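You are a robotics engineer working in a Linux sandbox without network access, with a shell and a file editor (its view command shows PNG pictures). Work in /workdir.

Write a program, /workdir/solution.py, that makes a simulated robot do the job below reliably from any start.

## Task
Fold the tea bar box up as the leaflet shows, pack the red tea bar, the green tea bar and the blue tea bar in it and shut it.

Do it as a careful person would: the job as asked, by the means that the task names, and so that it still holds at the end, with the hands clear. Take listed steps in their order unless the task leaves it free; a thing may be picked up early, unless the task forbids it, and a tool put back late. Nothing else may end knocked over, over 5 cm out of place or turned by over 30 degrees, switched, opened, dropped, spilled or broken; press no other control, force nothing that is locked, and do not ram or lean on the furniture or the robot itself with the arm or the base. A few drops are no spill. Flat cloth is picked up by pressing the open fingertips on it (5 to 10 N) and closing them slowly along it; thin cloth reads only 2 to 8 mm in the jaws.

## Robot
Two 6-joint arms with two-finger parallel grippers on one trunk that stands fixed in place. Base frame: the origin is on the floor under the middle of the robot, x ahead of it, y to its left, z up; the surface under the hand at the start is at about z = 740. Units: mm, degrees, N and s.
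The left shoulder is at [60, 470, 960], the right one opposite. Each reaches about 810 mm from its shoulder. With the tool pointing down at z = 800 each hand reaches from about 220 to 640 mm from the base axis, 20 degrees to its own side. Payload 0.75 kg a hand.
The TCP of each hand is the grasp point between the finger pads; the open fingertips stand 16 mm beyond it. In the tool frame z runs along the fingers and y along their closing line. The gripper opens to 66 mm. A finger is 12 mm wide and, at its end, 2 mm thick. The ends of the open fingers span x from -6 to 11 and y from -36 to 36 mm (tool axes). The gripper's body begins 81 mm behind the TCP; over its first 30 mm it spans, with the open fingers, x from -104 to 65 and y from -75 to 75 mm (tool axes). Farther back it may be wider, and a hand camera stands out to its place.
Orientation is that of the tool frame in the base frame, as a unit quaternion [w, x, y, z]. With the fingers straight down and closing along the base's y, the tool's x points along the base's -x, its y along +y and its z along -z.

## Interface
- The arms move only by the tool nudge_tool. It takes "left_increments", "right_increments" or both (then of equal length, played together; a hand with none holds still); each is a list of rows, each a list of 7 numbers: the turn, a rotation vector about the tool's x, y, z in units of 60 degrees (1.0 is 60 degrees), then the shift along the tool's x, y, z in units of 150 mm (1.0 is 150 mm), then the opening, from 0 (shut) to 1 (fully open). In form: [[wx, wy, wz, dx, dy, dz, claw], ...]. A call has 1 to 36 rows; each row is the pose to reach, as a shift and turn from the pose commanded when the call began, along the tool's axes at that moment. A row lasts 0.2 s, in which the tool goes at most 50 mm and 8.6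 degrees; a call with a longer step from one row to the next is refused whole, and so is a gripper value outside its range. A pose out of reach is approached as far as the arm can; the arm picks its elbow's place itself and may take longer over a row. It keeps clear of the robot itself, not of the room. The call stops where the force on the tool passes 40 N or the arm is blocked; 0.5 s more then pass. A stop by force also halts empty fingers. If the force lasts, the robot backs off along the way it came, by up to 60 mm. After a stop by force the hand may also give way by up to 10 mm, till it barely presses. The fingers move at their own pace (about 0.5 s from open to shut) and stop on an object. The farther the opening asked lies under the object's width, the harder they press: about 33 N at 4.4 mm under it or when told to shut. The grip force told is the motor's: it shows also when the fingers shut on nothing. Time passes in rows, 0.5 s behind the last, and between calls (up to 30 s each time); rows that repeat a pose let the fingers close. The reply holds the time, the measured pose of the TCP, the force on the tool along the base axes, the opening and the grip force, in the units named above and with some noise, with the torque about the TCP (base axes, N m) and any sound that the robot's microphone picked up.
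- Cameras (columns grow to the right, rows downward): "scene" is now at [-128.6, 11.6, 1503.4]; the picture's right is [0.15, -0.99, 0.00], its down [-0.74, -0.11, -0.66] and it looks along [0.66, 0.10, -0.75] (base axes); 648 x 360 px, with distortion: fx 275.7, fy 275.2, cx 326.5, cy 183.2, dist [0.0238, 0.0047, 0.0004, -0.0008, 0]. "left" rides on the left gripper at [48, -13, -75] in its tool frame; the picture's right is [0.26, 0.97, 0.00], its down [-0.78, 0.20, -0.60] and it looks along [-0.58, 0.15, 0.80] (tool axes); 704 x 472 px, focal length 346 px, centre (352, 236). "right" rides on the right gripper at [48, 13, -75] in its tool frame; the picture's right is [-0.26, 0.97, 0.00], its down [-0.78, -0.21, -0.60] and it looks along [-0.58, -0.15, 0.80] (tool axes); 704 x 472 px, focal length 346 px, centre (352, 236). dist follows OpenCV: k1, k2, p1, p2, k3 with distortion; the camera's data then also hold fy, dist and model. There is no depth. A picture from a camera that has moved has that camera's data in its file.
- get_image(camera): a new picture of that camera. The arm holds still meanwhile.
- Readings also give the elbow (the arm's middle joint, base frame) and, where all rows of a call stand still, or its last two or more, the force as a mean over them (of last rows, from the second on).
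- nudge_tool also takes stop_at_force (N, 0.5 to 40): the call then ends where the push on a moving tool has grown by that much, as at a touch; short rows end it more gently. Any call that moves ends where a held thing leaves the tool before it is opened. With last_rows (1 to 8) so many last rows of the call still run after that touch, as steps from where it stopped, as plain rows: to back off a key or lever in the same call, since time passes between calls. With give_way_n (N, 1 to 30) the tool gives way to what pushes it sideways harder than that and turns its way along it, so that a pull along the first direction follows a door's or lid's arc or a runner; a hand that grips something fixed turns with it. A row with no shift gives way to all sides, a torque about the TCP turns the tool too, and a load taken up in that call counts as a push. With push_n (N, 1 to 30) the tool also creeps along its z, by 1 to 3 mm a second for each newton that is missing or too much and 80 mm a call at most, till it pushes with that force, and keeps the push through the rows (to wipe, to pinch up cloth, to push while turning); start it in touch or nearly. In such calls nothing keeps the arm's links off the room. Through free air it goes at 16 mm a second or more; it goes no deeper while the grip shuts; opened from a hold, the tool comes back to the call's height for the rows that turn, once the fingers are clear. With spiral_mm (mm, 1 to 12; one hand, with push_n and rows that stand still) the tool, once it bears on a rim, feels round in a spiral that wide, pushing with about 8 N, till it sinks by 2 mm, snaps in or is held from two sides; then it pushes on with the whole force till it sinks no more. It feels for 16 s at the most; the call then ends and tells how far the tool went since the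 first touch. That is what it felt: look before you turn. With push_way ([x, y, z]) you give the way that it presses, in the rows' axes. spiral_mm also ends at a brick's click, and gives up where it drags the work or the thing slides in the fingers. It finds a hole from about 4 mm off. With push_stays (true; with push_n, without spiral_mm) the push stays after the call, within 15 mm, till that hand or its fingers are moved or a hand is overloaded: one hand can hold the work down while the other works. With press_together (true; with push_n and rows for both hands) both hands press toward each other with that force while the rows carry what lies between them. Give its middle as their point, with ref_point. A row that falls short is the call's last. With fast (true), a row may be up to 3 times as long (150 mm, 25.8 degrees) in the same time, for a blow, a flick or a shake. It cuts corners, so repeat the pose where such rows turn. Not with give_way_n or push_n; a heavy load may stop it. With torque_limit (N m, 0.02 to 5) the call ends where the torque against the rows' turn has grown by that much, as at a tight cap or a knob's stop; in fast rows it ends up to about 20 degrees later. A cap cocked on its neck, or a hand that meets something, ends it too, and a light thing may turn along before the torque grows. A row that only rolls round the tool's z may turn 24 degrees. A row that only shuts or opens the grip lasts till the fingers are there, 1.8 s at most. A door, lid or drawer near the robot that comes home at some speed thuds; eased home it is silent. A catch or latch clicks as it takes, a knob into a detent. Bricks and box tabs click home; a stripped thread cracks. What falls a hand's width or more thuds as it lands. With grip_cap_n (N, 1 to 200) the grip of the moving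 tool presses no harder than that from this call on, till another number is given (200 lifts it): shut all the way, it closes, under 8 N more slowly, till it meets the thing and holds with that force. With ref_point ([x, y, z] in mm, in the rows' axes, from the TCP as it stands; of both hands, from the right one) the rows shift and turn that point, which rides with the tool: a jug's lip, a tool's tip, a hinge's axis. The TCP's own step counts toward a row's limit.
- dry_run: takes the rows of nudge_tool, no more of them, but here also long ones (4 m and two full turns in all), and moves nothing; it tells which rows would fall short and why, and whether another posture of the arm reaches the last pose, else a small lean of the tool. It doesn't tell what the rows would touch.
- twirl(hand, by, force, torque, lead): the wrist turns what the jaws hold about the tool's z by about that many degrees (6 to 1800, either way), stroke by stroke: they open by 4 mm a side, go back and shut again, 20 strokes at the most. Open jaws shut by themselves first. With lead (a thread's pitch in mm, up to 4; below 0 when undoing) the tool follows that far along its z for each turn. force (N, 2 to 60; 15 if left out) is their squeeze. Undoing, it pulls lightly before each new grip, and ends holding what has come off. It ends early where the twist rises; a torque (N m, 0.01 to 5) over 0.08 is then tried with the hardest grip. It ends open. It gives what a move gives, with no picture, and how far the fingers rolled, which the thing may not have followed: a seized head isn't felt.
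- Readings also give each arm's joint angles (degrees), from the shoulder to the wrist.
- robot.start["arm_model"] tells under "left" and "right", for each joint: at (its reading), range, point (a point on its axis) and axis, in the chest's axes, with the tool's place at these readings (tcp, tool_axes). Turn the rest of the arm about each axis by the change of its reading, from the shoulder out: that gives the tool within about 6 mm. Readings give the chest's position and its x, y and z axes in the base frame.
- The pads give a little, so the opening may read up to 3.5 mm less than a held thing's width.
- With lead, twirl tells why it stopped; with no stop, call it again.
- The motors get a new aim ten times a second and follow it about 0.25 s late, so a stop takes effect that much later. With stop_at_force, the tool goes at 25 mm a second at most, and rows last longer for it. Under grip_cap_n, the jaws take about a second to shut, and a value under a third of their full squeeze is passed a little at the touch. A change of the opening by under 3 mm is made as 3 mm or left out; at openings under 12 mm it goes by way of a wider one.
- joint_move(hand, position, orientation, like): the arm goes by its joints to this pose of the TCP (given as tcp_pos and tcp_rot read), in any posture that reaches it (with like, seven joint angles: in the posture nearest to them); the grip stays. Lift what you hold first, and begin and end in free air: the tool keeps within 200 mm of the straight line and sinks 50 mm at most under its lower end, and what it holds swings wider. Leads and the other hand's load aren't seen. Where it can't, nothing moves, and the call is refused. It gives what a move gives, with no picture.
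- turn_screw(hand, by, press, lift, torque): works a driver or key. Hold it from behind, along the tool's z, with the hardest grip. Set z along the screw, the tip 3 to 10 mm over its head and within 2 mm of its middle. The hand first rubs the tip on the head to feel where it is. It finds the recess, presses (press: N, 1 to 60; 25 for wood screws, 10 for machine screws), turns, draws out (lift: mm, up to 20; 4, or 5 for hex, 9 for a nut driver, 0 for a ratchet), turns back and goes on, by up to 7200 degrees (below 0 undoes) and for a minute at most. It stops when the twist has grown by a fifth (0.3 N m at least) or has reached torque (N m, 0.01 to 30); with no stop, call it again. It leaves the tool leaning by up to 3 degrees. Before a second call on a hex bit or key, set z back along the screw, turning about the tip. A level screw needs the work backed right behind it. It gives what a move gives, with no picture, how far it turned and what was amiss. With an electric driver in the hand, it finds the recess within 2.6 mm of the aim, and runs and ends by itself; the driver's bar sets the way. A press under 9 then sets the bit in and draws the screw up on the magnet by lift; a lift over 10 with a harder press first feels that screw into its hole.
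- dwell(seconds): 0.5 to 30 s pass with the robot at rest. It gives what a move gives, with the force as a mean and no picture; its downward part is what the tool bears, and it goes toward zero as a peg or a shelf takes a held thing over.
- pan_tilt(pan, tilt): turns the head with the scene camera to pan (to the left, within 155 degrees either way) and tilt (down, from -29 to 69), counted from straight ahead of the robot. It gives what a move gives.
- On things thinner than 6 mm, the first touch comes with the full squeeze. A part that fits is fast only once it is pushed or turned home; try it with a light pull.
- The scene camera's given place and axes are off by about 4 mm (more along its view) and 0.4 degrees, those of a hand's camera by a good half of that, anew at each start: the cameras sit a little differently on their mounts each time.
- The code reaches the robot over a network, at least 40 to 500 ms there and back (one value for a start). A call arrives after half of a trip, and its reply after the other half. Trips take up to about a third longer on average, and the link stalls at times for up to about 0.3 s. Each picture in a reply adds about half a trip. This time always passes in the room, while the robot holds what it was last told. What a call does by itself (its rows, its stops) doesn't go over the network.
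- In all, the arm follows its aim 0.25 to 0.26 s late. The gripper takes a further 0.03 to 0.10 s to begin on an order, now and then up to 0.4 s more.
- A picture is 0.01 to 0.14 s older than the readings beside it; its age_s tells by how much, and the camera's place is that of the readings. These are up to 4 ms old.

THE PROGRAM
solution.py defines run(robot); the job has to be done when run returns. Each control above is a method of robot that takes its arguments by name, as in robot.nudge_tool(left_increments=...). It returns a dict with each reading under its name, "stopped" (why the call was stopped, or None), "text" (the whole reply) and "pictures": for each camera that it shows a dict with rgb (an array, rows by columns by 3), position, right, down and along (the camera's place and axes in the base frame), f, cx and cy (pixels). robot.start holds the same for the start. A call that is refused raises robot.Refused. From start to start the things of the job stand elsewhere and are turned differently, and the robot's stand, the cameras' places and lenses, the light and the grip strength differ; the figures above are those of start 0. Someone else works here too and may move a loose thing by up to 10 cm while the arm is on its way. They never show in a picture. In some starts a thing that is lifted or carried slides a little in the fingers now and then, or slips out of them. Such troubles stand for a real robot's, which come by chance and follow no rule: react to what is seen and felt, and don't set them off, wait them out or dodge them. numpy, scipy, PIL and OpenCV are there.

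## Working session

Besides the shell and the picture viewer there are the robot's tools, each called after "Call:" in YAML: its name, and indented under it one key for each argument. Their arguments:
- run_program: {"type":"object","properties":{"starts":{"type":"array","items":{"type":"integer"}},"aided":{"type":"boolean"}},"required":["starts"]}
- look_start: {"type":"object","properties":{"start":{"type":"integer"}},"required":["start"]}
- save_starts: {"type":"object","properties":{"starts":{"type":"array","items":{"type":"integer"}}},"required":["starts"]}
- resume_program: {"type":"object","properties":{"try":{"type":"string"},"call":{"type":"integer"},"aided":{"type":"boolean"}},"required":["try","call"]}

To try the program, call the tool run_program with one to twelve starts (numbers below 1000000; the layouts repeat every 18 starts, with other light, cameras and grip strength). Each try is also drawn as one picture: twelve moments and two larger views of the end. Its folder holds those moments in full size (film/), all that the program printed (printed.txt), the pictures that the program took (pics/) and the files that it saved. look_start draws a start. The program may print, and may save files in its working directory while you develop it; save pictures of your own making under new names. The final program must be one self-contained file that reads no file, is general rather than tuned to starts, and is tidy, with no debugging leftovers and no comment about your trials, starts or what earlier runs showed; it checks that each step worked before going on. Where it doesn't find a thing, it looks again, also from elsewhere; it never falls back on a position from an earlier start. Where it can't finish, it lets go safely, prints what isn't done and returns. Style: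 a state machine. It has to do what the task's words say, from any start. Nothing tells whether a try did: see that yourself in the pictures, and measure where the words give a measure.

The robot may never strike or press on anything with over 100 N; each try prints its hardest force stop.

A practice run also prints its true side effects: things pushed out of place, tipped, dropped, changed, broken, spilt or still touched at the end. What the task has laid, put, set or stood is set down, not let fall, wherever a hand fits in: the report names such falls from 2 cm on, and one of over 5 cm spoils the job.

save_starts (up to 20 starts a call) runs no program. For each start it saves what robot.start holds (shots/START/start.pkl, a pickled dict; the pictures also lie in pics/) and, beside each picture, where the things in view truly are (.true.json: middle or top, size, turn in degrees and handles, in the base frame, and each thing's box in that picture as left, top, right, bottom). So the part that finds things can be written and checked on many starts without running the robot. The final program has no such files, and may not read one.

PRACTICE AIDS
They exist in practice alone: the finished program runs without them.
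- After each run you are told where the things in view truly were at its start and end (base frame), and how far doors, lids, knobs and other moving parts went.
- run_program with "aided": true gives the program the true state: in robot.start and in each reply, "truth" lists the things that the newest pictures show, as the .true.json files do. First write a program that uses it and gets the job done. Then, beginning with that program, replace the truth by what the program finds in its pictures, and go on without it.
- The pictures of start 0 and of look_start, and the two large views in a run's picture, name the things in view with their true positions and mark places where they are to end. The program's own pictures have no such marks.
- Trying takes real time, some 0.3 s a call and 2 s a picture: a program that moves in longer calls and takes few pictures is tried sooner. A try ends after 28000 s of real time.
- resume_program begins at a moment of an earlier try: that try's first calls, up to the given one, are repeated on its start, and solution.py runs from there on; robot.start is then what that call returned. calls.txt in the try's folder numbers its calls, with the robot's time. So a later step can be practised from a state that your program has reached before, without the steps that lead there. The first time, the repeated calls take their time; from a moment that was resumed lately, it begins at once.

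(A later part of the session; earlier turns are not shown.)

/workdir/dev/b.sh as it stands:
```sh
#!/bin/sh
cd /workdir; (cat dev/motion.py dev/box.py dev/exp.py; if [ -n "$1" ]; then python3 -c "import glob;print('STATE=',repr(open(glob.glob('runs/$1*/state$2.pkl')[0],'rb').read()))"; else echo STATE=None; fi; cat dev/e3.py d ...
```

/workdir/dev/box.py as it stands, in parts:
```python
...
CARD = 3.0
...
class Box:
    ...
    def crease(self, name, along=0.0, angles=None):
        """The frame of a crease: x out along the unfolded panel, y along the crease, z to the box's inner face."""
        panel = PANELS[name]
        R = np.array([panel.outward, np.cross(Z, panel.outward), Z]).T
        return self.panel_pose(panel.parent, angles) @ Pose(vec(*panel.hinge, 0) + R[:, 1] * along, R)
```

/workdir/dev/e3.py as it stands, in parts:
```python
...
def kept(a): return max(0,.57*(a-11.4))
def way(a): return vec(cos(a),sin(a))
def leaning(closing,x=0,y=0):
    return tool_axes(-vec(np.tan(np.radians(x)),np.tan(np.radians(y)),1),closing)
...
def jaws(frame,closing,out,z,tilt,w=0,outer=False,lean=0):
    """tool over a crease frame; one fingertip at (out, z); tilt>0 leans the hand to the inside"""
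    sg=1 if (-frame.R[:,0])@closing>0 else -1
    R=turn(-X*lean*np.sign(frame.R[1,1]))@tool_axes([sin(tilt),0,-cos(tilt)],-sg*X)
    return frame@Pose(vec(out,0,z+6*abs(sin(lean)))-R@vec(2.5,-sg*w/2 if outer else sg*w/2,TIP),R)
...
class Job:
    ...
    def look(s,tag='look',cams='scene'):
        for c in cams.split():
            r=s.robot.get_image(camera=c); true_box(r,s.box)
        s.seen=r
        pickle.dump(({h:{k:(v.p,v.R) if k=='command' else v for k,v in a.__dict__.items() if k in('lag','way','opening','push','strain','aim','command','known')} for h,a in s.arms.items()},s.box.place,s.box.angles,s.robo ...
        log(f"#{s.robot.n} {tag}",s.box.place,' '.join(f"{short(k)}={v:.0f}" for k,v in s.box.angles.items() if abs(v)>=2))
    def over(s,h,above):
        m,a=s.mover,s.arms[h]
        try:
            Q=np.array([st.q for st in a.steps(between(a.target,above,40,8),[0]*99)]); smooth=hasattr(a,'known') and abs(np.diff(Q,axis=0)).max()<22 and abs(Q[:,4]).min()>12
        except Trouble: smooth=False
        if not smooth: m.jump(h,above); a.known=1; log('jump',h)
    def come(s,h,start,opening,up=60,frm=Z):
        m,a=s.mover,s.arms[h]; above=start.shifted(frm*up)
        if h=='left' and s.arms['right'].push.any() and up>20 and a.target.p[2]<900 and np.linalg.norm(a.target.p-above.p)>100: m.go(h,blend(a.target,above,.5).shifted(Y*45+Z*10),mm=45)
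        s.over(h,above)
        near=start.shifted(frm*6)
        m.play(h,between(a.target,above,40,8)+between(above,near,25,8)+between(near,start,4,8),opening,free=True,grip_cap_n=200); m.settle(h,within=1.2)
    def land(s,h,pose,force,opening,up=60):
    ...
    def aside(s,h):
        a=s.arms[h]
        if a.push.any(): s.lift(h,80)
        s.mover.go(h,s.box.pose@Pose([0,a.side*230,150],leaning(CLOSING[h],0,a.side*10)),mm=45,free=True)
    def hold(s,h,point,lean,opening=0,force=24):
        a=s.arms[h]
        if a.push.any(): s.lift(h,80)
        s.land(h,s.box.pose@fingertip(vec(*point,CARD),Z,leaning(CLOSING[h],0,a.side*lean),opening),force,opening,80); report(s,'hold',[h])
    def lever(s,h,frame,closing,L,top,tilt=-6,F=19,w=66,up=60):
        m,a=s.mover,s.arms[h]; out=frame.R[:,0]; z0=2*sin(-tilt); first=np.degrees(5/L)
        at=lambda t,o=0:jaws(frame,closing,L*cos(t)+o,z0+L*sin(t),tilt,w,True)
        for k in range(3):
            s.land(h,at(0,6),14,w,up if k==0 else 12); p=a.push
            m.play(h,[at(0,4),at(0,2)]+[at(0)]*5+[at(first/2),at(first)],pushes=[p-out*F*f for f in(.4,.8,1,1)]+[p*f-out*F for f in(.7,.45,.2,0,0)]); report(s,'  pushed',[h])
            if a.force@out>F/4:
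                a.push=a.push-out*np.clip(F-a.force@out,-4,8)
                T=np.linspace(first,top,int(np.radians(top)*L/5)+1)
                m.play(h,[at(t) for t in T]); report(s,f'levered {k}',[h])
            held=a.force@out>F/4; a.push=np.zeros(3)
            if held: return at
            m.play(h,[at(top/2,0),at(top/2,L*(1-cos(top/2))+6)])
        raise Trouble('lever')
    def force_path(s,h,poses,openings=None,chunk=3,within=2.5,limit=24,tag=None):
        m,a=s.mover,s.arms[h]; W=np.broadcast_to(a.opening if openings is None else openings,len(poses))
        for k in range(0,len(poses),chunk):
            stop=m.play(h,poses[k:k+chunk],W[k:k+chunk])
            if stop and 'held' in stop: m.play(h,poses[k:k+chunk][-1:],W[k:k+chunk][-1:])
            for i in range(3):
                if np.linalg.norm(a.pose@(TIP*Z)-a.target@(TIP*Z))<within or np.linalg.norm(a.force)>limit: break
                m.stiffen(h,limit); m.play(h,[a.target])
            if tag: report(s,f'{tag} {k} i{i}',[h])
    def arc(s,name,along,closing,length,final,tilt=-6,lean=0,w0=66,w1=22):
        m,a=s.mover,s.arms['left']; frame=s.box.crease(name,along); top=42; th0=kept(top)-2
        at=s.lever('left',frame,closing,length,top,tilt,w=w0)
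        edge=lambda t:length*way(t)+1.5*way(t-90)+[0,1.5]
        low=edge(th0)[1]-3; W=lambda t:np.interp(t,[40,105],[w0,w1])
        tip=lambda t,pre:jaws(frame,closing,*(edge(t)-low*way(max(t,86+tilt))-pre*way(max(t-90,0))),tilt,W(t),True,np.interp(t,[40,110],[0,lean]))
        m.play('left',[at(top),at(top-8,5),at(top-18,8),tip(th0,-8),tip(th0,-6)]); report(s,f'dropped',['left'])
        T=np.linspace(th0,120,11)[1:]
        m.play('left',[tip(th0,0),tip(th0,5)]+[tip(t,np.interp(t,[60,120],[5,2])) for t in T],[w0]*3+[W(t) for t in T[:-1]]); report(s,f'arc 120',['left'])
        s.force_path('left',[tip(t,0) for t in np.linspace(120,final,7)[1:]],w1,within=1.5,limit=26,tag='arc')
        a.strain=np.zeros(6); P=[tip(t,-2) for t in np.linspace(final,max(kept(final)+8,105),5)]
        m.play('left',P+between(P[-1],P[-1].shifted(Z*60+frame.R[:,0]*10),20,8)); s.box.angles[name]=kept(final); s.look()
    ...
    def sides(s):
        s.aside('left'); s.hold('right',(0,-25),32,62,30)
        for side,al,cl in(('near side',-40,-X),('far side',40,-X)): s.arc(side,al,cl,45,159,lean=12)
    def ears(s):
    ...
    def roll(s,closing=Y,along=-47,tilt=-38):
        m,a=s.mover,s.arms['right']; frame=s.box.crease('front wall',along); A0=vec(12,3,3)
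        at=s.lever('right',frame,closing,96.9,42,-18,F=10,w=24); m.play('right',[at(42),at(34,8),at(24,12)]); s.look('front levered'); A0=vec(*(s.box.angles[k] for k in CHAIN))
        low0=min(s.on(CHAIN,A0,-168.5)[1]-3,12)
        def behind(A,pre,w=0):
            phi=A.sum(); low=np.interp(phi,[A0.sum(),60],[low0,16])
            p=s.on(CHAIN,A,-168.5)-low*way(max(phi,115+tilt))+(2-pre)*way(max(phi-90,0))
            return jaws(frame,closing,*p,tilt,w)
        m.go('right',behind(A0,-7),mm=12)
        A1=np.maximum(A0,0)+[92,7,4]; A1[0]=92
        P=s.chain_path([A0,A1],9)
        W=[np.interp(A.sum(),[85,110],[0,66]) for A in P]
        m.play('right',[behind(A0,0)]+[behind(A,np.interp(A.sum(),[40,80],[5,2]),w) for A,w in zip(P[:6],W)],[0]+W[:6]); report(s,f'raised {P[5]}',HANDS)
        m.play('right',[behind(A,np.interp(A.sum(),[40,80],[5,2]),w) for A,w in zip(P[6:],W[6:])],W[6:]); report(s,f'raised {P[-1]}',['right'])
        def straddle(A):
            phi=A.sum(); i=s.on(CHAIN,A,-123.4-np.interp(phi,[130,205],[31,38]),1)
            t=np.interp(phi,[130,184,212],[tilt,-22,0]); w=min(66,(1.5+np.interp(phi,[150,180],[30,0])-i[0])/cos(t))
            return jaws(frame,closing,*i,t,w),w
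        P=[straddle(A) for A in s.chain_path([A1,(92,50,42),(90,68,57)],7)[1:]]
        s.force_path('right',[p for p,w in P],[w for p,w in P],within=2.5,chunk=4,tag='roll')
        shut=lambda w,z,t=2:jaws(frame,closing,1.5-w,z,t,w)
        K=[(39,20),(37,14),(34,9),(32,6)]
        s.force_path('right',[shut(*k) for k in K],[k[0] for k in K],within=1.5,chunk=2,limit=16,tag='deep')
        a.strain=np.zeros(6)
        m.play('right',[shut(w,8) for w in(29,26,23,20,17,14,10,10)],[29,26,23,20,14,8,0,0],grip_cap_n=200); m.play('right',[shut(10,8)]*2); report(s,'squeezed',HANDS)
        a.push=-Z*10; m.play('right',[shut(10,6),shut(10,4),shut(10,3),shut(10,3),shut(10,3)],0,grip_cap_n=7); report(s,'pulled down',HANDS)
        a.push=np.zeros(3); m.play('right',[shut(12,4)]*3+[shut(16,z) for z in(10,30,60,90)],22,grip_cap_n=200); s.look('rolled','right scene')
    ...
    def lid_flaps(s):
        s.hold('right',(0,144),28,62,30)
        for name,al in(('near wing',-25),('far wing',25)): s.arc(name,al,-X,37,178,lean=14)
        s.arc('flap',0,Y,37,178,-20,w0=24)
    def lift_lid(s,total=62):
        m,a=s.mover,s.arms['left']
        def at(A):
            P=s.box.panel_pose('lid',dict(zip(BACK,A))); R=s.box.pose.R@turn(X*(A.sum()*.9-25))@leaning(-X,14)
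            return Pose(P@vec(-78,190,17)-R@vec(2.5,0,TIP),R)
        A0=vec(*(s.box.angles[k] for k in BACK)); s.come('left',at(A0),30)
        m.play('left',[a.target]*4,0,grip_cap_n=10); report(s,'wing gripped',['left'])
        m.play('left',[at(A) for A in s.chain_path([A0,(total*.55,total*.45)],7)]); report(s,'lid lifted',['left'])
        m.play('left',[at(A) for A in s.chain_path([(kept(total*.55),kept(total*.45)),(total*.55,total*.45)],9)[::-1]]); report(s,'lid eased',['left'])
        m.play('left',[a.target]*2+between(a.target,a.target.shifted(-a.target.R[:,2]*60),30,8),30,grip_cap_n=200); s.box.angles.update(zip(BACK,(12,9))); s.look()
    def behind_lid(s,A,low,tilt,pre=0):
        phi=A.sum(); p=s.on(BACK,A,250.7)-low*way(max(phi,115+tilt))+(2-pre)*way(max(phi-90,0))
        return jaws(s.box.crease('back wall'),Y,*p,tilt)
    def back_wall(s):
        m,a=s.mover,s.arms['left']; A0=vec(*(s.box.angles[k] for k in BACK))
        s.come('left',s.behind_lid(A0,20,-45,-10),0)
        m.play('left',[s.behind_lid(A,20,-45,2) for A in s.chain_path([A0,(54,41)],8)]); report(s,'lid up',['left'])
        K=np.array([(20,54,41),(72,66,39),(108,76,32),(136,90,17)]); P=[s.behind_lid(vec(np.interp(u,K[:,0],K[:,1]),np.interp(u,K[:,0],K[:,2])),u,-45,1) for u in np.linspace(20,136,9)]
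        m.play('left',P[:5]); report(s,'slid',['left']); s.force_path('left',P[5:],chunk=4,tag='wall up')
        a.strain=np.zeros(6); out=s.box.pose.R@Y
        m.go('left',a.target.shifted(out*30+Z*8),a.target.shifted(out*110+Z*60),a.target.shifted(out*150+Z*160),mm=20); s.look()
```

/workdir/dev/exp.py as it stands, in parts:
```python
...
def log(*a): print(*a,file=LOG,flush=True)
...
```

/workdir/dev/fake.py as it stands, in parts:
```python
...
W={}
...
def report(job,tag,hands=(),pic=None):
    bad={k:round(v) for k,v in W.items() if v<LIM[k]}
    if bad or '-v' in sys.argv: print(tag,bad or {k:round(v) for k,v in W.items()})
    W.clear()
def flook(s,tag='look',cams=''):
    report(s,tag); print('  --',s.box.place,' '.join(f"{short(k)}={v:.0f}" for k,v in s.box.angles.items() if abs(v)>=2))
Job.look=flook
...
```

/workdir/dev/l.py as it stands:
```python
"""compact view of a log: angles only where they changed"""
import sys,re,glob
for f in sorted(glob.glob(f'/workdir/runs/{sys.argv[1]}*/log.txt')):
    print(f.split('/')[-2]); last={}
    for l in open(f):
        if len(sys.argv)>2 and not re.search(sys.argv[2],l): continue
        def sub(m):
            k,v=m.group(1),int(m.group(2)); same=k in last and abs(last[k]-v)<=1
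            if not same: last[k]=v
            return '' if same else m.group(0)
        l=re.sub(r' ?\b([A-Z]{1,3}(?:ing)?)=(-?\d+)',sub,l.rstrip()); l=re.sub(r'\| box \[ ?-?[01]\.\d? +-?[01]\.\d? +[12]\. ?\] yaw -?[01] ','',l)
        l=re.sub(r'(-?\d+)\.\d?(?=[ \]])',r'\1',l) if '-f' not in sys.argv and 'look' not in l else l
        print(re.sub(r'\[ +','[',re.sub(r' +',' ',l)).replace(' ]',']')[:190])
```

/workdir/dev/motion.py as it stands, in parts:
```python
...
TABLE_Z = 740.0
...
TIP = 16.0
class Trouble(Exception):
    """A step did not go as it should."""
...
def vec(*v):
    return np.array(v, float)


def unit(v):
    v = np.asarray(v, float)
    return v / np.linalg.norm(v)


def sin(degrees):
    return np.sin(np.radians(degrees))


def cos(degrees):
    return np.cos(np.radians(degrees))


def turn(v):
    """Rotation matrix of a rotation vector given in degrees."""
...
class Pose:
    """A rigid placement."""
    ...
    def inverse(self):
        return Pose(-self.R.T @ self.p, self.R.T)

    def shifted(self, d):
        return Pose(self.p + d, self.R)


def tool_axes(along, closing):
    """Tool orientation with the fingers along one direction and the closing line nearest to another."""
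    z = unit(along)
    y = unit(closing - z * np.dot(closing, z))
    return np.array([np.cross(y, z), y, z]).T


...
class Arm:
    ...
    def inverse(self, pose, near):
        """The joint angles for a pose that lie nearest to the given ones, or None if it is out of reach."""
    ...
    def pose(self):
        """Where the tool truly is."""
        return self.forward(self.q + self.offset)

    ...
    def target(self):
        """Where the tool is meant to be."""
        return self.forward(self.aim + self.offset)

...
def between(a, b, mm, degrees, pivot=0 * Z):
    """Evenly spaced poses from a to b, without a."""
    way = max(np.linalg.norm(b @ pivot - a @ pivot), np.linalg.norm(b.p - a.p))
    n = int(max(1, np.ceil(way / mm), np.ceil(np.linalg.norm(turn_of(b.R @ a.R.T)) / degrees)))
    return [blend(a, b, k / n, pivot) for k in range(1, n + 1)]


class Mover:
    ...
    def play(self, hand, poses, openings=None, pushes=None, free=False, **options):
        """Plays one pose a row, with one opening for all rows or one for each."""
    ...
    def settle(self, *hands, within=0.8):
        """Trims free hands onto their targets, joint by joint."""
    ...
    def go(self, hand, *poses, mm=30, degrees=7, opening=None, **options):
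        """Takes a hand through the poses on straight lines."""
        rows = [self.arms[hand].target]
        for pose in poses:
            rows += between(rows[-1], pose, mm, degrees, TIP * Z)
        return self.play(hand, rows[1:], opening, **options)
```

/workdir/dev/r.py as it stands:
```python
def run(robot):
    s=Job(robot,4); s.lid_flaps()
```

```bash
cd /workdir; python3 - <<'E'
s=open('dev/e3.py').read()
a=s.index("    def lever(s"); b=s.index("    def force_path")
s=s[:a]+'''    def lever(s,h,frame,closing,L,top,F,tilt=-6,w=66,up=60,sure=24):
        m,a=s.mover,s.arms[h]; out=frame.R[:,0]; z0=2*sin(-tilt); first=np.degrees(5/L)
        at=lambda t,o=0:jaws(frame,closing,L*cos(t)+o,z0+L*sin(t),tilt,w,True)
        radial=lambda t:out*cos(t)+Z*sin(t)
        def rise(t0,t1,P):
            T=np.linspace(t0,t1,int(max((t1-t0)/8,np.radians(t1-t0)*L/11))+2)
            m.play(h,[at(t) for t in T],pushes=[-P*radial(t)+F/6*radial(t+90) for t in T])
        for k in range(3):
            s.land(h,at(0,6),14,w,up if k==0 else 12); p=a.push; P=F*1.2
            m.play(h,[at(0,4),at(0,2)]+[at(0)]*5+[at(first/2),at(first)],pushes=[p-out*P*f for f in(.4,.8,1,1)]+[p*f-out*P for f in(.7,.45,.2,0,0)]); report(s,'  pushed',[h])
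            if a.force@out>F/4:
                P+=np.clip(F-a.force@out,-4,8)*1.2
                rise(first,sure,P); report(s,f'levered {k}',[h])
            if a.force@out>F/4:
                rise(sure,top,P*.85); report(s,f'levered on',[h]); a.push=np.zeros(3); return at
            a.push=np.zeros(3); F*=1.12
            m.play(h,[at(sure,0),at(sure,L*(1-cos(sure))+6)])
        raise Trouble('lever')
'''+s[b:]
s=s.replace("def arc(s,name,along,closing,length,final,tilt=-6,lean=0,w0=66,w1=22):","def arc(s,name,along,closing,length,final,F,tilt=-6,lean=0,w0=66,w1=22):").replace("top=42; th0=kept(top)-2","top=38; th0=kept(top)-2")
s=s.replace("at=s.lever('left',frame,closing,length,top,tilt,w=w0)","at=s.lever('left',frame,closing,length,top,F,tilt,w=w0)").replace("low=edge(th0)[1]-3; W=","low=lambda t:np.interp(t,[35,70],[edge(th0)[1]-2,9]); W=").replace("edge(t)-low*way(max(t,86+tilt))-pre*way(max(t-90,0))),tilt,W(t)","edge(t)-low(t)*way(max(t,86+tilt))-pre*way(max(t-90,0))),tilt,W(t)")
s=s.replace("s.arc(side,al,cl,45,159,lean=12)","s.arc(side,al,cl,45,159,18,lean=12)").replace("s.arc(name,al,-X,37,178,lean=14)","s.arc(name,al,-X,37,178,19,lean=14)").replace("s.arc('flap',0,Y,37,178,-20,w0=24)","s.flap()")
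s=s.replace("s.lever('right',frame,closing,96.9,42,-18,F=10,w=24)","s.lever('right',frame,closing,96.9,42,13,-14,w=30)")
a=s.index("    def lift_lid"); b=s.index("    def behind_lid")
s=s[:a]+'''    def flap(s): s.arc('flap',0,Y,37,178,24,-12,w0=36)
    def lift_lid(s):
        m=s.mover; s.aside('left'); s.hold('right',(0,-22),12,60,26)
        at=s.lever('left',s.box.crease('back wall'),Y,178,40,8,-30,w=24,sure=14)
        m.play('left',[at(40),at(33,10),at(26,14)]); s.look('lid levered')
'''+s[b:]
s=s.replace("s.come('left',s.behind_lid(A0,20,-45,-10),0)","m.go('left',s.behind_lid(A0,20,-45,-10),mm=15,opening=0)")
s+='''    def bars(s,r):
        return [Pose(t['centre'],turn(Z*t['yaw'])) for t in r['truth'] if t['name']=='tea bar']
    def bar_grip(s,bar,sign):
        a=s.arms['right']; u=unit((bar.p-a.points[1])*[1,1,0]); r=np.hypot(*(bar.p-a.points[1])[:2])
        lean=np.degrees(np.arcsin(np.clip((r-578)/216,0,1))); R=tool_axes(u*sin(lean)-Z*cos(lean),bar.R[:,1]*sign)
        R=tool_axes(u*sin(lean)-Z*cos(lean),np.cross(bar.R[:,0],u*sin(lean)-Z*cos(lean))*sign)
        drop=22*abs(R[2,1])+6*abs(R[2,0])
        return Pose([*bar.p[:2],TABLE_Z+max(5,1+drop)]-R@vec(2.5,0,TIP),R),u,r
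    def take(s,bar):
        m,a=s.mover,s.arms['right']
        for k in range(2):
            C=[s.bar_grip(bar,sg) for sg in(1,-1)]; Q=[a.inverse(c[0],vec(45,40,60,0,70,0)) for c in C]
            i=int(np.argmin([999 if q is None else abs(q[5]-s.roll_home) for q in Q])); g,u,r=C[i]
            slant=abs(g.R[2,1])>sin(5)
            s.come('right',g,48 if slant else 60,60,-g.R[:,2]); report(s,'at bar',['right'])
            m.play('right',[g]*2,0,grip_cap_n=10); report(s,'gripped',['right'])
            if not slant: return Pose(bar.p,bar.R)
            d=-u*(r-560); m.go('right',g.shifted(d),mm=15); report(s,'slid',['right'])
            m.play('right',[a.target]*2+between(a.target,a.target.shifted(Z*40),20,8),60,grip_cap_n=200); s.look()
            bar=min(s.bars(s.seen),key=lambda b:np.linalg.norm(b.p-bar.p-d)); log('bar now',bar.p)
    def pack(s):
        m,a=s.mover,s.arms['right']; s.aside('left'); s.aside('right'); s.look(); s.roll_home=a.q[5]
        for bar,x in zip(sorted(s.bars(s.seen),key=lambda b:b.p[0]),(-50,50,0)):
            bar=s.take(bar); held=a.pose.inverse()@bar.p
            m.go('right',a.target.shifted(Z*90))
            lean=-np.sign(x)*10; R=s.box.pose.R@leaning(X,lean,0)
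            tip=held[2]-TIP
            p=Pose(s.box.pose@vec(x,2,CARD+9+19*abs(sin(lean))+1)-R@vec(held[0],0,held[2]),R)
            above=p.shifted(-R[:,2]*70); s.over('right',above); near=p.shifted(-R[:,2]*5)
            m.play('right',between(a.target,above,40,8),free=True); m.settle('right',within=1.5)
            m.play('right',between(above,near,15,8)+between(near,p,3,8)); report(s,'placed',['right'])
            m.play('right',[p]*2,43,grip_cap_n=200); report(s,'released',['right'])
            m.go('right',above); s.look('packed','right scene'); log([s.box.pose.inverse()@b.p for b in s.bars(s.seen)])
'''
open('dev/e3.py','w').write(s)
open('dev/r.py','w').write('''def run(robot):
    s=Job(robot,4); s.flap(); s.lift_lid(); s.back_wall(); s.pack()
''')
s=open('dev/fake.py').read()
s=s.replace("    report(s,tag); print(","    s.seen={'truth':json.load(open('/workdir/shots/4/pics/000_scene.true.json'))}; s.seen=s.seen if isinstance(s.seen['truth'],list) else {'truth':s.seen['truth']['things']}\n    report(s,tag); print(")
open('dev/fake.py','w').write(s)
E
dev/b.sh 047_start4 285; python3 dev/fake.py
```

```text
arc 120 {'hands': 19}
arc 0 i0 {'hands': 7}
arc 3 i0 {'hands': 1}
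look {'hands': 2}
  -- [372.  -57.2  -2.7] FW=89 WT=83 IW=96 F=95 NS=90 NFE=90 NBE=92 NWing=98 FS=90 FFE=90 FBE=94 FWing=99
  -- [372.  -57.2  -2.7] FW=89 WT=83 IW=96 F=95 NS=90 NFE=90 NBE=92 NWing=98 FS=90 FFE=90 FBE=94 FWing=99
lid up {'table': -6}
  -- [372.  -57.2  -2.7] FW=89 WT=83 IW=96 F=95 NS=90 NFE=90 NBE=92 NWing=98 FS=90 FFE=90 FBE=94 FWing=99
  -- [372.  -57.2  -2.7] FW=89 WT=83 IW=96 F=95 NS=90 NFE=90 NBE=92 NWing=98 FS=90 FFE=90 FBE=94 FWing=99
  -- [372.  -57.2  -2.7] FW=89 WT=83 IW=96 F=95 NS=90 NFE=90 NBE=92 NWing=98 FS=90 FFE=90 FBE=94 FWing=99
  -- [372.  -57.2  -2.7] FW=89 WT=83 IW=96 F=95 NS=90 NFE=90 NBE=92 NWing=98 FS=90 FFE=90 FBE=94 FWing=99
  -- [372.  -57.2  -2.7] FW=89 WT=83 IW=96 F=95 NS=90 NFE=90 NBE=92 NWing=98 FS=90 FFE=90 FBE=94 FWing=99
  -- [372.  -57.2  -2.7] FW=89 WT=83 IW=96 F=95 NS=90 NFE=90 NBE=92 NWing=98 FS=90 FFE=90 FBE=94 FWing=99
```

```bash
cd /workdir; python3 - <<'E'
s=open('dev/e3.py').read()
s=s.replace("tilt=-6,lean=0,w0=66,w1=22):","tilt=-6,lean=0,w0=66,w1=22,tilt1=None):")
s=s.replace("tip=lambda t,pre:jaws(frame,closing,*(edge(t)-low(t)*way(max(t,86+tilt))-pre*way(max(t-90,0))),tilt,W(t)","tl=lambda t:np.interp(t,[40,125],[tilt,tilt1 or tilt])\n        tip=lambda t,pre:jaws(frame,closing,*(edge(t)-low(t)*way(max(t,86+tl(t)))-pre*way(max(t-90,0))),tl(t),W(t)")
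s=s.replace("24,-12,w0=36)","24,-12,w0=36,tilt1=-28)")
open('dev/e3.py','w').write(s)
E
dev/b.sh 047_start4 285; python3 dev/fake.py | grep -v '  --'
```

```text
lid up {'table': -6}
```

Call:
resume_program:
  try: "047_start4"
  call: 285
  aided: true

```text
start 4: the program crashed; ended at 550 s after 43 calls; force stops 0; side effects: gs flat box is still touched; picture: runs/048_start4/film.png
truly, at the start (base frame, mm): tea bar box middle [404.0, 11.0, 741.0], turned -6.0 degrees; tea bar middle [405.0, -271.0, 749.0], turned 91.0 degrees; tea bar box inside top [405.0, 13.0, 743.0], turned -6.0 degrees; tea bar middle [597.0, -99.0, 749.0], turned -78.0 degrees; tea bar middle [518.0, -218.0, 749.0], turned -51.0 degrees; tea bar box left back ear middle [305.0, 115.0, 741.0], turned to 0.0 degrees (shut 90.0, open 0.0); tea bar box back wall middle [414.0, 105.0, 741.0], turned to -0.0 degrees (shut 90.0, open 0.0); tea bar box left side middle [296.0, 22.0, 741.0], turned to 0.0 degrees (shut 90.0, open 0.0); tea bar box left lid wing middle [325.0, 206.0, 741.0], turned to 0.0 degrees (shut 90.0, open 0.0); tea bar box lid middle [423.0, 193.0, 741.0], turned to -0.0 degrees (shut 90.0, open 0.0); tea bar box left front ear middle [286.0, -75.0, 741.0], turned to -0.0 degrees (shut 90.0, open 0.0); tea bar box front wall middle [395.0, -83.0, 741.0], turned to -0.0 degrees (shut 90.0, open 0.0); tea bar box right back ear middle [522.0, 93.0, 741.0], turned to 0.0 degrees (shut 90.0, open 0.0); tea bar box right side middle [513.0, 0.0, 741.0], turned to 0.0 degrees (shut 90.0, open 0.0); tea bar box right lid wing middle [522.0, 186.0, 741.0], turned to 0.0 degrees (shut 90.0, open 0.0); tea bar box lid flap middle [431.0, 277.0, 741.0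], turned to 0.0 degrees (shut 90.0, open 0.0)
truly, at the end (base frame, mm): tea bar box middle [373.0, -57.0, 741.0], turned -2.0 degrees; tea bar middle [405.0, -271.0, 749.0], turned 91.0 degrees; tea bar box inside top [373.0, -55.0, 743.0], turned -2.0 degrees; tea bar middle [597.0, -99.0, 749.0], turned -78.0 degrees; tea bar middle [518.0, -218.0, 749.0], turned -51.0 degrees; tea bar box inner wall middle [370.0, -121.0, 765.0], turned to 95.9 degrees (shut 90.0, open 0.0); tea bar box front wall middle [370.0, -129.0, 764.0], turned to 89.4 degrees (shut 90.0, open 0.0); tea bar box wall top middle [370.0, -125.0, 787.0], turned to 83.1 degrees (shut 90.0, open 0.0); tea bar box lid flap middle [383.0, 211.0, 742.0], turned to 0.1 degrees (shut 90.0, open 0.0); tea bar box left side middle [286.0, -53.0, 764.0], turned to 89.9 degrees (shut 90.0, open 0.0); tea bar box lid middle [380.0, 126.0, 742.0], turned to -0.0 degrees (shut 90.0, open 0.0); tea bar box right side middle [459.0, -60.0, 764.0], turned to 89.9 degrees (shut 90.0, open 0.0); tea bar box left lid wing middle [301.0, 132.0, 758.0], turned to 98.5 degrees (shut 90.0, open 0.0); tea bar box right lid wing middle [459.0, 126.0, 758.0], turned to 99.3 degrees (shut 90.0, open 0.0); tea bar box right back ear middle [437.0, 7.0, 764.0], turned to 93.8 degrees (shut 90.0, open 0.0); tea bar box back wall middle [377.0, 37.0, 741.0], turned to 0.0 degrees (shut 90.0, open 0.0)
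truly, parts that move: tea bar box left back ear turns from 90 (shut) to 0 (open) degrees: 0 at the start, 0 to 91.7 on the way, 91.7 at the end; tea bar box back wall turns from 90 (shut) to 0 (open) degrees: -0 at the start, -0.1 to -0 on the way, 0 at the end; tea bar box left side turns from 90 (shut) to 0 (open) degrees: 0 at the start, 0 to 89.9 on the way, 89.9 at the end; tea bar box left lid wing turns from 90 (shut) to 0 (open) degrees: 0 at the start, 0 to 172 on the way, 98.5 at the end; tea bar box lid turns from 90 (shut) to 0 (open) degrees: -0 at the start, -0 to 0.1 on the way, -0 at the end; tea bar box left front ear turns from 90 (shut) to 0 (open) degrees: -0 at the start, -0 to -0 on the way, -0 at the end; tea bar box front wall turns from 90 (shut) to 0 (open) degrees: -0 at the start, -0 to 89.4 on the way, 89.4 at the end; tea bar box right back ear turns from 90 (shut) to 0 (open) degrees: 0 at the start, 0 to 93.8 on the way, 93.8 at the end
.2] [370.4, -92.3, 757.8] 
313 nudge_tool ['left_increments'] [5.4, -3.0, 12.1] [-0.8, 0.5, 22.8] [388.0, 194.1, 765.1] [370.4, -92.1, 757.8] 
314 nudge_tool ['left_increments'] [1.2, -0.9, -2.2] [-0.1, -0.3, 22.6] [378.8, 178.9, 770.4] [370.3, -92.3, 757.8] 
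315 nudge_tool ['left_increments'] [1.2, -0.4, -1.4] [0.5, -0.4, 22.5] [383.5, 195.3, 805.8] [370.3, -92.3, 757.8] 
316 nudge_tool ['left_increments'] [-1.4, 0.0, 1.3] [-0.7, 0.5, 23.3] [386.7, 194.9, 768.5] [370.3, -92.3, 757.8] 
317 nudge_tool ['left_increments'] [0.1, 0.0, -1.1] [-0.2, 0.6, 21.3] [384.9, 197.1, 766.9] [370.3, -92.3, 757.8] 
318 nudge_tool ['left_increments'] [-6.5, 5.7, 13.5] [-0.1, 1.4, 19.6] [387.3, 194.9, 765.6] [370.5, -92.3, 757.8] 
319 nudge_tool ['left_increments'] [3.4, -1.9, 14.7] [-0.8, 0.3, 22.7] [387.5, 195.6, 765.2] [370.4, -92.2, 757.8] 
320 nudge_tool ['left_increments'] [0.4, -0.2, -2.0] [-0.1, -0.9, 22.9] [376.8, 177.5, 770.1] [370.3, -92.3, 757.8] 
321 nudge_tool ['left_increments'] [1.5, -1.8, -1.8] [-0.2, -0.5, 22.8] [384.0, 196.9, 806.0] [370.3, -92.3, 757.8] 
322 nudge_tool ['left_increments'] [-1.1, 0.6, 1.5] [-1.4, 0.9, 21.8] [387.2, 196.8, 768.0] [370.3, -92.3, 757.8] 
323 nudge_tool ['left_increments'] [1.0, -0.2, 0.4] [-0.1, 0.2, 22.3] [386.7, 196.4, 767.9] [370.3, -92.3, 757.8] 
324 nudge_tool ['left_increments'] [-0.5, 0.4, 0.5] [0.4, -0.3, 22.0] [384.7, 196.1, 766.9] [370.3, -92.3, 757.8] 
325 nudge_tool ['left_increments'] [-5.6, 6.8, 16.2] [0.2, 0.4, 20.3] [386.9, 195.6, 765.4] [370.5, -92.3, 757.7] 
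326 nudge_tool ['left_increments'] [3.3, -1.1, 16.7] [-0.5, -0.9, 23.4] [386.9, 196.3, 765.2] [370.5, -92.3, 757.8] 
327 nudge_tool ['left_increments'] [0.7, -0.3, -2.0] [-0.5, -1.2, 22.2] [376.2, 174.5, 771.3] [370.4, -92.3, 757.8] 
328 nudge_tool ['left_increments'] [2.0, -1.5, -0.7] [-0.9, -0.5, 22.2] [383.6, 196.7, 805.7] [370.3, -92.3, 757.8] 
Traceback (most recent call last):
  File "solution.py", line 714, in run
    s=Job(robot,4); s.flap(); s.lift_lid(); s.back_wall(); s.pack()
                              ~~~~~~~~~~^^
  File "solution.py", line 667, in lift_lid
    at=s.lever('left',s.box.crease('back wall'),Y,178,40,8,-30,w=24,sure=14)
  File "solution.py", line 567, in lever
    raise Trouble('lever')
<run_path>.Trouble: lever
```

```bash
cd /workdir; python3 dev/l.py 048
```

```text
048_start4
486 #291 pushed: FW=89 WT=83 IW=96 F=6 NS=90 NWing=98 FS=90 FWing=99 | l tip [2 264 9] e [-0 -4 0] F [0 21 -2] w 40.4
488 #292 levered 0: F=9 | l tip [1 264 11] e [-1 -1 -8] F [3 19 0] w 39.7
490 #293 levered on: | l tip [-19 234 15] e [-22 -25 -11] F [-2 -1 -1] w 36.0
492 #294 dropped: | l tip [1 273 5] e [-1 1 -0] F [-1 -0 1] w 36.0
495 #295 arc 120: | l tip [2 225 30] e [-0 0 -0] F [0 0 0] w 23.1
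496 #296 arc 0 i0: | l tip [2 216 22] e [-0 0 -0] F [-1 1 0] w 23.1
498 #297 arc 3 i0: | l tip [2 212 9] e [-0 0 0] F [-2 1 3] w 23.0
#299 look [372.2 -58.2 -2.4] NFE=90 NBE=92 FFE=90 FBE=94
517 #308 hold: | r tip [-0 -22 3] e [-0 2 -0] F [-0 0 22] w 58.8
529 #314 pushed: | l tip [-3 227 15] e [-5 -11 3] F [1 -0 -2] w 24.7
538 #320 pushed: | l tip [-5 225 15] e [-7 -13 3] F [0 -0 -2] w 24.7
549 #327 pushed: | l tip [-5 222 16] e [-8 -16 4] F [0 -0 -2] w 24.7
```

```bash
cd /workdir; python3 - <<'E'
s=open('dev/e3.py').read()
s=s.replace("pushes=[-P*radial(t)+F/6*radial(t+90) for t in T])","pushes=[-P*cos(t)*out-Z*max(0,F*(sin(t)-.38)) for t in T])").replace("        radial=lambda t:out*cos(t)+Z*sin(t)\n","")
s=s.replace("def flap(s): s.arc('flap',0,Y,37,178,24,-12,w0=36,tilt1=-28)","def flap(s): s.arc('flap',0,Y,37,178,19,-5,tilt1=-28)")
s=s.replace("rise(sure,top,P*.85)","rise(sure,top,P*.9)")
open('dev/e3.py','w').write(s)
open('dev/r.py','w').write('''def run(robot):
    s=Job(robot,4); s.aside('left'); s.hold('right',(0,137),33,62,30); s.flap(); s.lift_lid(); s.back_wall(); s.pack()
''')
E
dev/b.sh 047_start4 285; python3 dev/fake.py | grep -v '  --'
```

```text
lid up {'table': -6}
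```

Call:
resume_program:
  try: "047_start4"
  call: 285
  aided: true

```text
start 4: the program crashed; ended at 570 s after 55 calls; force stops 0; side effects: gs flat box is still touched; picture: runs/049_start4/film.png
truly, at the start (base frame, mm): tea bar box middle [404.0, 11.0, 741.0], turned -6.0 degrees; tea bar middle [405.0, -271.0, 749.0], turned 91.0 degrees; tea bar box inside top [405.0, 13.0, 743.0], turned -6.0 degrees; tea bar middle [597.0, -99.0, 749.0], turned -78.0 degrees; tea bar middle [518.0, -218.0, 749.0], turned -51.0 degrees; tea bar box left back ear middle [305.0, 115.0, 741.0], turned to 0.0 degrees (shut 90.0, open 0.0); tea bar box back wall middle [414.0, 105.0, 741.0], turned to -0.0 degrees (shut 90.0, open 0.0); tea bar box left side middle [296.0, 22.0, 741.0], turned to 0.0 degrees (shut 90.0, open 0.0); tea bar box left lid wing middle [325.0, 206.0, 741.0], turned to 0.0 degrees (shut 90.0, open 0.0); tea bar box lid middle [423.0, 193.0, 741.0], turned to -0.0 degrees (shut 90.0, open 0.0); tea bar box left front ear middle [286.0, -75.0, 741.0], turned to -0.0 degrees (shut 90.0, open 0.0); tea bar box front wall middle [395.0, -83.0, 741.0], turned to -0.0 degrees (shut 90.0, open 0.0); tea bar box right back ear middle [522.0, 93.0, 741.0], turned to 0.0 degrees (shut 90.0, open 0.0); tea bar box right side middle [513.0, 0.0, 741.0], turned to 0.0 degrees (shut 90.0, open 0.0); tea bar box right lid wing middle [522.0, 186.0, 741.0], turned to 0.0 degrees (shut 90.0, open 0.0); tea bar box lid flap middle [431.0, 277.0, 741.0], turned to 0.0 degrees (shut 90.0, open 0.0)
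truly, at the end (base frame, mm): tea bar box middle [373.0, -60.0, 741.0], turned -2.0 degrees; tea bar middle [405.0, -271.0, 749.0], turned 91.0 degrees; tea bar box inside top [373.0, -59.0, 743.0], turned -2.0 degrees; tea bar middle [597.0, -99.0, 749.0], turned -78.0 degrees; tea bar middle [518.0, -218.0, 749.0], turned -51.0 degrees; tea bar box inner wall middle [370.0, -125.0, 765.0], turned to 95.9 degrees (shut 90.0, open 0.0); tea bar box front wall middle [370.0, -132.0, 764.0], turned to 89.4 degrees (shut 90.0, open 0.0); tea bar box lid flap middle [383.0, 192.0, 760.0], turned to 82.4 degrees (shut 90.0, open 0.0); tea bar box wall top middle [370.0, -129.0, 787.0], turned to 83.1 degrees (shut 90.0, open 0.0); tea bar box left side middle [286.0, -57.0, 764.0], turned to 89.9 degrees (shut 90.0, open 0.0); tea bar box right side middle [459.0, -64.0, 764.0], turned to 89.9 degrees (shut 90.0, open 0.0); tea bar box lid middle [380.0, 123.0, 742.0], turned to -0.2 degrees (shut 90.0, open 0.0); tea bar box left back ear middle [314.0, 10.0, 764.0], turned to 91.7 degrees (shut 90.0, open 0.0); tea bar box right lid wing middle [459.0, 123.0, 758.0], turned to 99.2 degrees (shut 90.0, open 0.0); tea bar box right back ear middle [436.0, 4.0, 764.0], turned to 93.8 degrees (shut 90.0, open 0.0); tea bar box left lid wing middle [300.0, 129.0, 758.0], turned to 98.4 degrees (shut 90.0, open 0.0)
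truly, parts that move: tea bar box left back ear turns from 90 (shut) to 0 (open) degrees: 0 at the start, 0 to 91.7 on the way, 91.7 at the end; tea bar box back wall turns from 90 (shut) to 0 (open) degrees: -0 at the start, -0.1 to 15.2 on the way, 0.2 at the end; tea bar box left side turns from 90 (shut) to 0 (open) degrees: 0 at the start, 0 to 89.9 on the way, 89.9 at the end; tea bar box left lid wing turns from 90 (shut) to 0 (open) degrees: 0 at the start, 0 to 98.5 on the way, 98.4 at the end; tea bar box lid turns from 90 (shut) to 0 (open) degrees: -0 at the start, -0.2 to 11.4 on the way, -0.2 at the end; tea bar box left front ear turns from 90 (shut) to 0 (open) degrees: -0 at the start, -0 to -0 on the way, -0 at the end; tea bar box front wall turns from 90 (shut) to 0 (open) degrees: -0 at the start, -0 to 89.4 on the way, 89.4 at the end; tea bar box right back ear turns from 90 (shut) to 0 (open) degrees: 0 at the start, 0 to 93.8 on the way, 93.8 at the end
] [3.0, 4.2, 23.1] [383.2, 179.7, 770.8] [372.8, -94.0, 758.0] 
326 nudge_tool ['left_increments'] [1.8, 0.0, -1.2] [2.7, 3.9, 24.1] [385.5, 193.1, 806.2] [372.8, -94.0, 758.0] 
327 nudge_tool ['left_increments'] [-2.1, 1.6, 2.2] [2.9, 4.6, 23.3] [386.7, 194.0, 766.7] [372.6, -94.0, 757.8] 
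328 nudge_tool ['left_increments'] [1.9, -0.6, -1.1] [3.4, 3.5, 23.8] [386.3, 193.5, 767.6] [372.6, -94.0, 757.8] 
329 nudge_tool ['left_increments'] [-5.4, 7.0, 12.0] [4.0, 4.6, 19.9] [386.9, 193.6, 762.6] [372.7, -94.0, 757.8] 
330 nudge_tool ['left_increments'] [2.0, -1.3, 12.6] [2.4, 3.4, 24.4] [387.2, 193.5, 762.7] [372.7, -93.9, 757.8] 
331 nudge_tool ['left_increments'] [3.3, 2.4, -2.4] [2.1, 3.1, 26.7] [385.6, 182.7, 769.8] [372.5, -94.1, 757.8] 
332 nudge_tool ['left_increments'] [0.0, 0.7, -2.4] [3.1, 3.9, 24.9] [375.1, 159.0, 813.0] [372.5, -94.3, 757.8] 
333 nudge_tool ['left_increments'] [2.1, -1.4, -1.6] [2.9, 2.7, 23.6] [385.5, 194.2, 805.7] [372.5, -94.3, 757.8] 
334 nudge_tool ['left_increments'] [-0.8, 0.6, 1.0] [2.5, 4.7, 23.5] [387.5, 194.2, 767.4] [372.4, -94.3, 757.8] 
335 nudge_tool ['left_increments'] [2.0, -0.5, 0.3] [3.0, 3.9, 24.1] [385.9, 193.4, 766.8] [372.4, -94.3, 757.8] 
336 nudge_tool ['left_increments'] [-4.6, 6.5, 11.0] [4.0, 6.2, 21.8] [385.7, 193.0, 762.9] [372.5, -94.4, 757.8] 
337 nudge_tool ['left_increments'] [-1.2, 0.8, 14.8] [3.3, 2.7, 23.5] [386.0, 193.5, 762.4] [372.5, -94.3, 757.8] 
338 nudge_tool ['left_increments'] [2.2, 3.9, -2.0] [2.4, 3.5, 26.0] [385.5, 182.7, 770.6] [372.4, -94.5, 757.8] 
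339 nudge_tool ['left_increments'] [0.3, 0.5, -2.7] [2.3, 2.4, 24.9] [372.9, 158.3, 812.9] [372.4, -94.9, 758.0] 
340 nudge_tool ['left_increments'] [1.1, -1.2, -0.9] [2.5, 3.0, 23.9] [384.3, 193.4, 805.3] [372.4, -94.9, 758.0] 
Traceback (most recent call last):
  File "solution.py", line 713, in run
    s=Job(robot,4); s.aside('left'); s.hold('right',(0,137),33,62,30); s.flap(); s.lift_lid(); s.back_wall(); s.pack()
                                                                                 ~~~~~~~~~~^^
  File "solution.py", line 666, in lift_lid
    at=s.lever('left',s.box.crease('back wall'),Y,178,40,8,-30,w=24,sure=14)
  File "solution.py", line 566, in lever
    raise Trouble('lever')
<run_path>.Trouble: lever
```

```bash
cd /workdir; python3 dev/l.py 049
```

```text
049_start4
487 #293 hold: WT=83 IW=96 NS=90 NBE=92 NWing=98 FS=90 FBE=94 FWing=99 | r tip [0 137 3] e [0 2 -1] F [2 6 26] w 61.8
498 #298 pushed: F=5 | box [-0 -2 2] yaw -0 | l tip [0 249 6] e [-2 -3 -1] F [-1 16 -2] w 66.1
499 #299 levered 0: F=23 | box [0 -3 2] yaw -0 | l tip [0 245 18] e [-2 -4 0] F [-1 17 0] w 66.1
501 #300 levered on: F=28 | box [0 -3 2] yaw -0 | l tip [0 244 21] e [-2 -1 -4] F [-0 13 1] w 66.0
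503 #301 dropped: F=9 | box [0 -3 2] yaw -0 | l tip [1 258 5] e [-1 0 0] F [-2 1 1] w 66.0
506 #302 arc 120: F=100 | box [0 -3 2] yaw -0 | l tip [6 231 30] e [3 6 0] F [0 4 3] w 22.7
511 #306 arc 0 i2: F=149 | box [0 -3 2] yaw -0 | l tip [1 211 22] e [-1 -4 0] F [0 2 2] w 22.4
516 #310 arc 3 i2: F=172 | box [0 -3 2] yaw -0 | l tip [-0 206 12] e [-2 -4 3] F [-9 8 23] w 21.3
#312 look [371.8 -60.8 -2.7] FW=89 F=99 NFE=90 FFE=90
534 #320 hold: | r tip [3 -21 3] e [3 3 -0] F [3 4 25] w 58.6
545 #325 pushed: BW=4 L=3 F=92 | l tip [0 230 15] e [-2 -8 3] F [1 1 -1] w 23.3
555 #331 pushed: BW=2 F=85 | l tip [2 234 14] e [0 -5 2] F [3 2 -2] w 25.4
557 #332 levered 1: BW=15 L=11 F=82 | l tip [-6 209 58] e [-9 -24 8] F [-0 0 -2] w 23.9
567 #338 pushed: BW=3 L=3 F=86 | l tip [2 234 15] e [0 -5 3] F [2 4 -2] w 24.3
569 #339 levered 2: BW=15 L=11 F=82 | l tip [-8 208 58] e [-11 -25 8] F [0 0 -2] w 23.8
```

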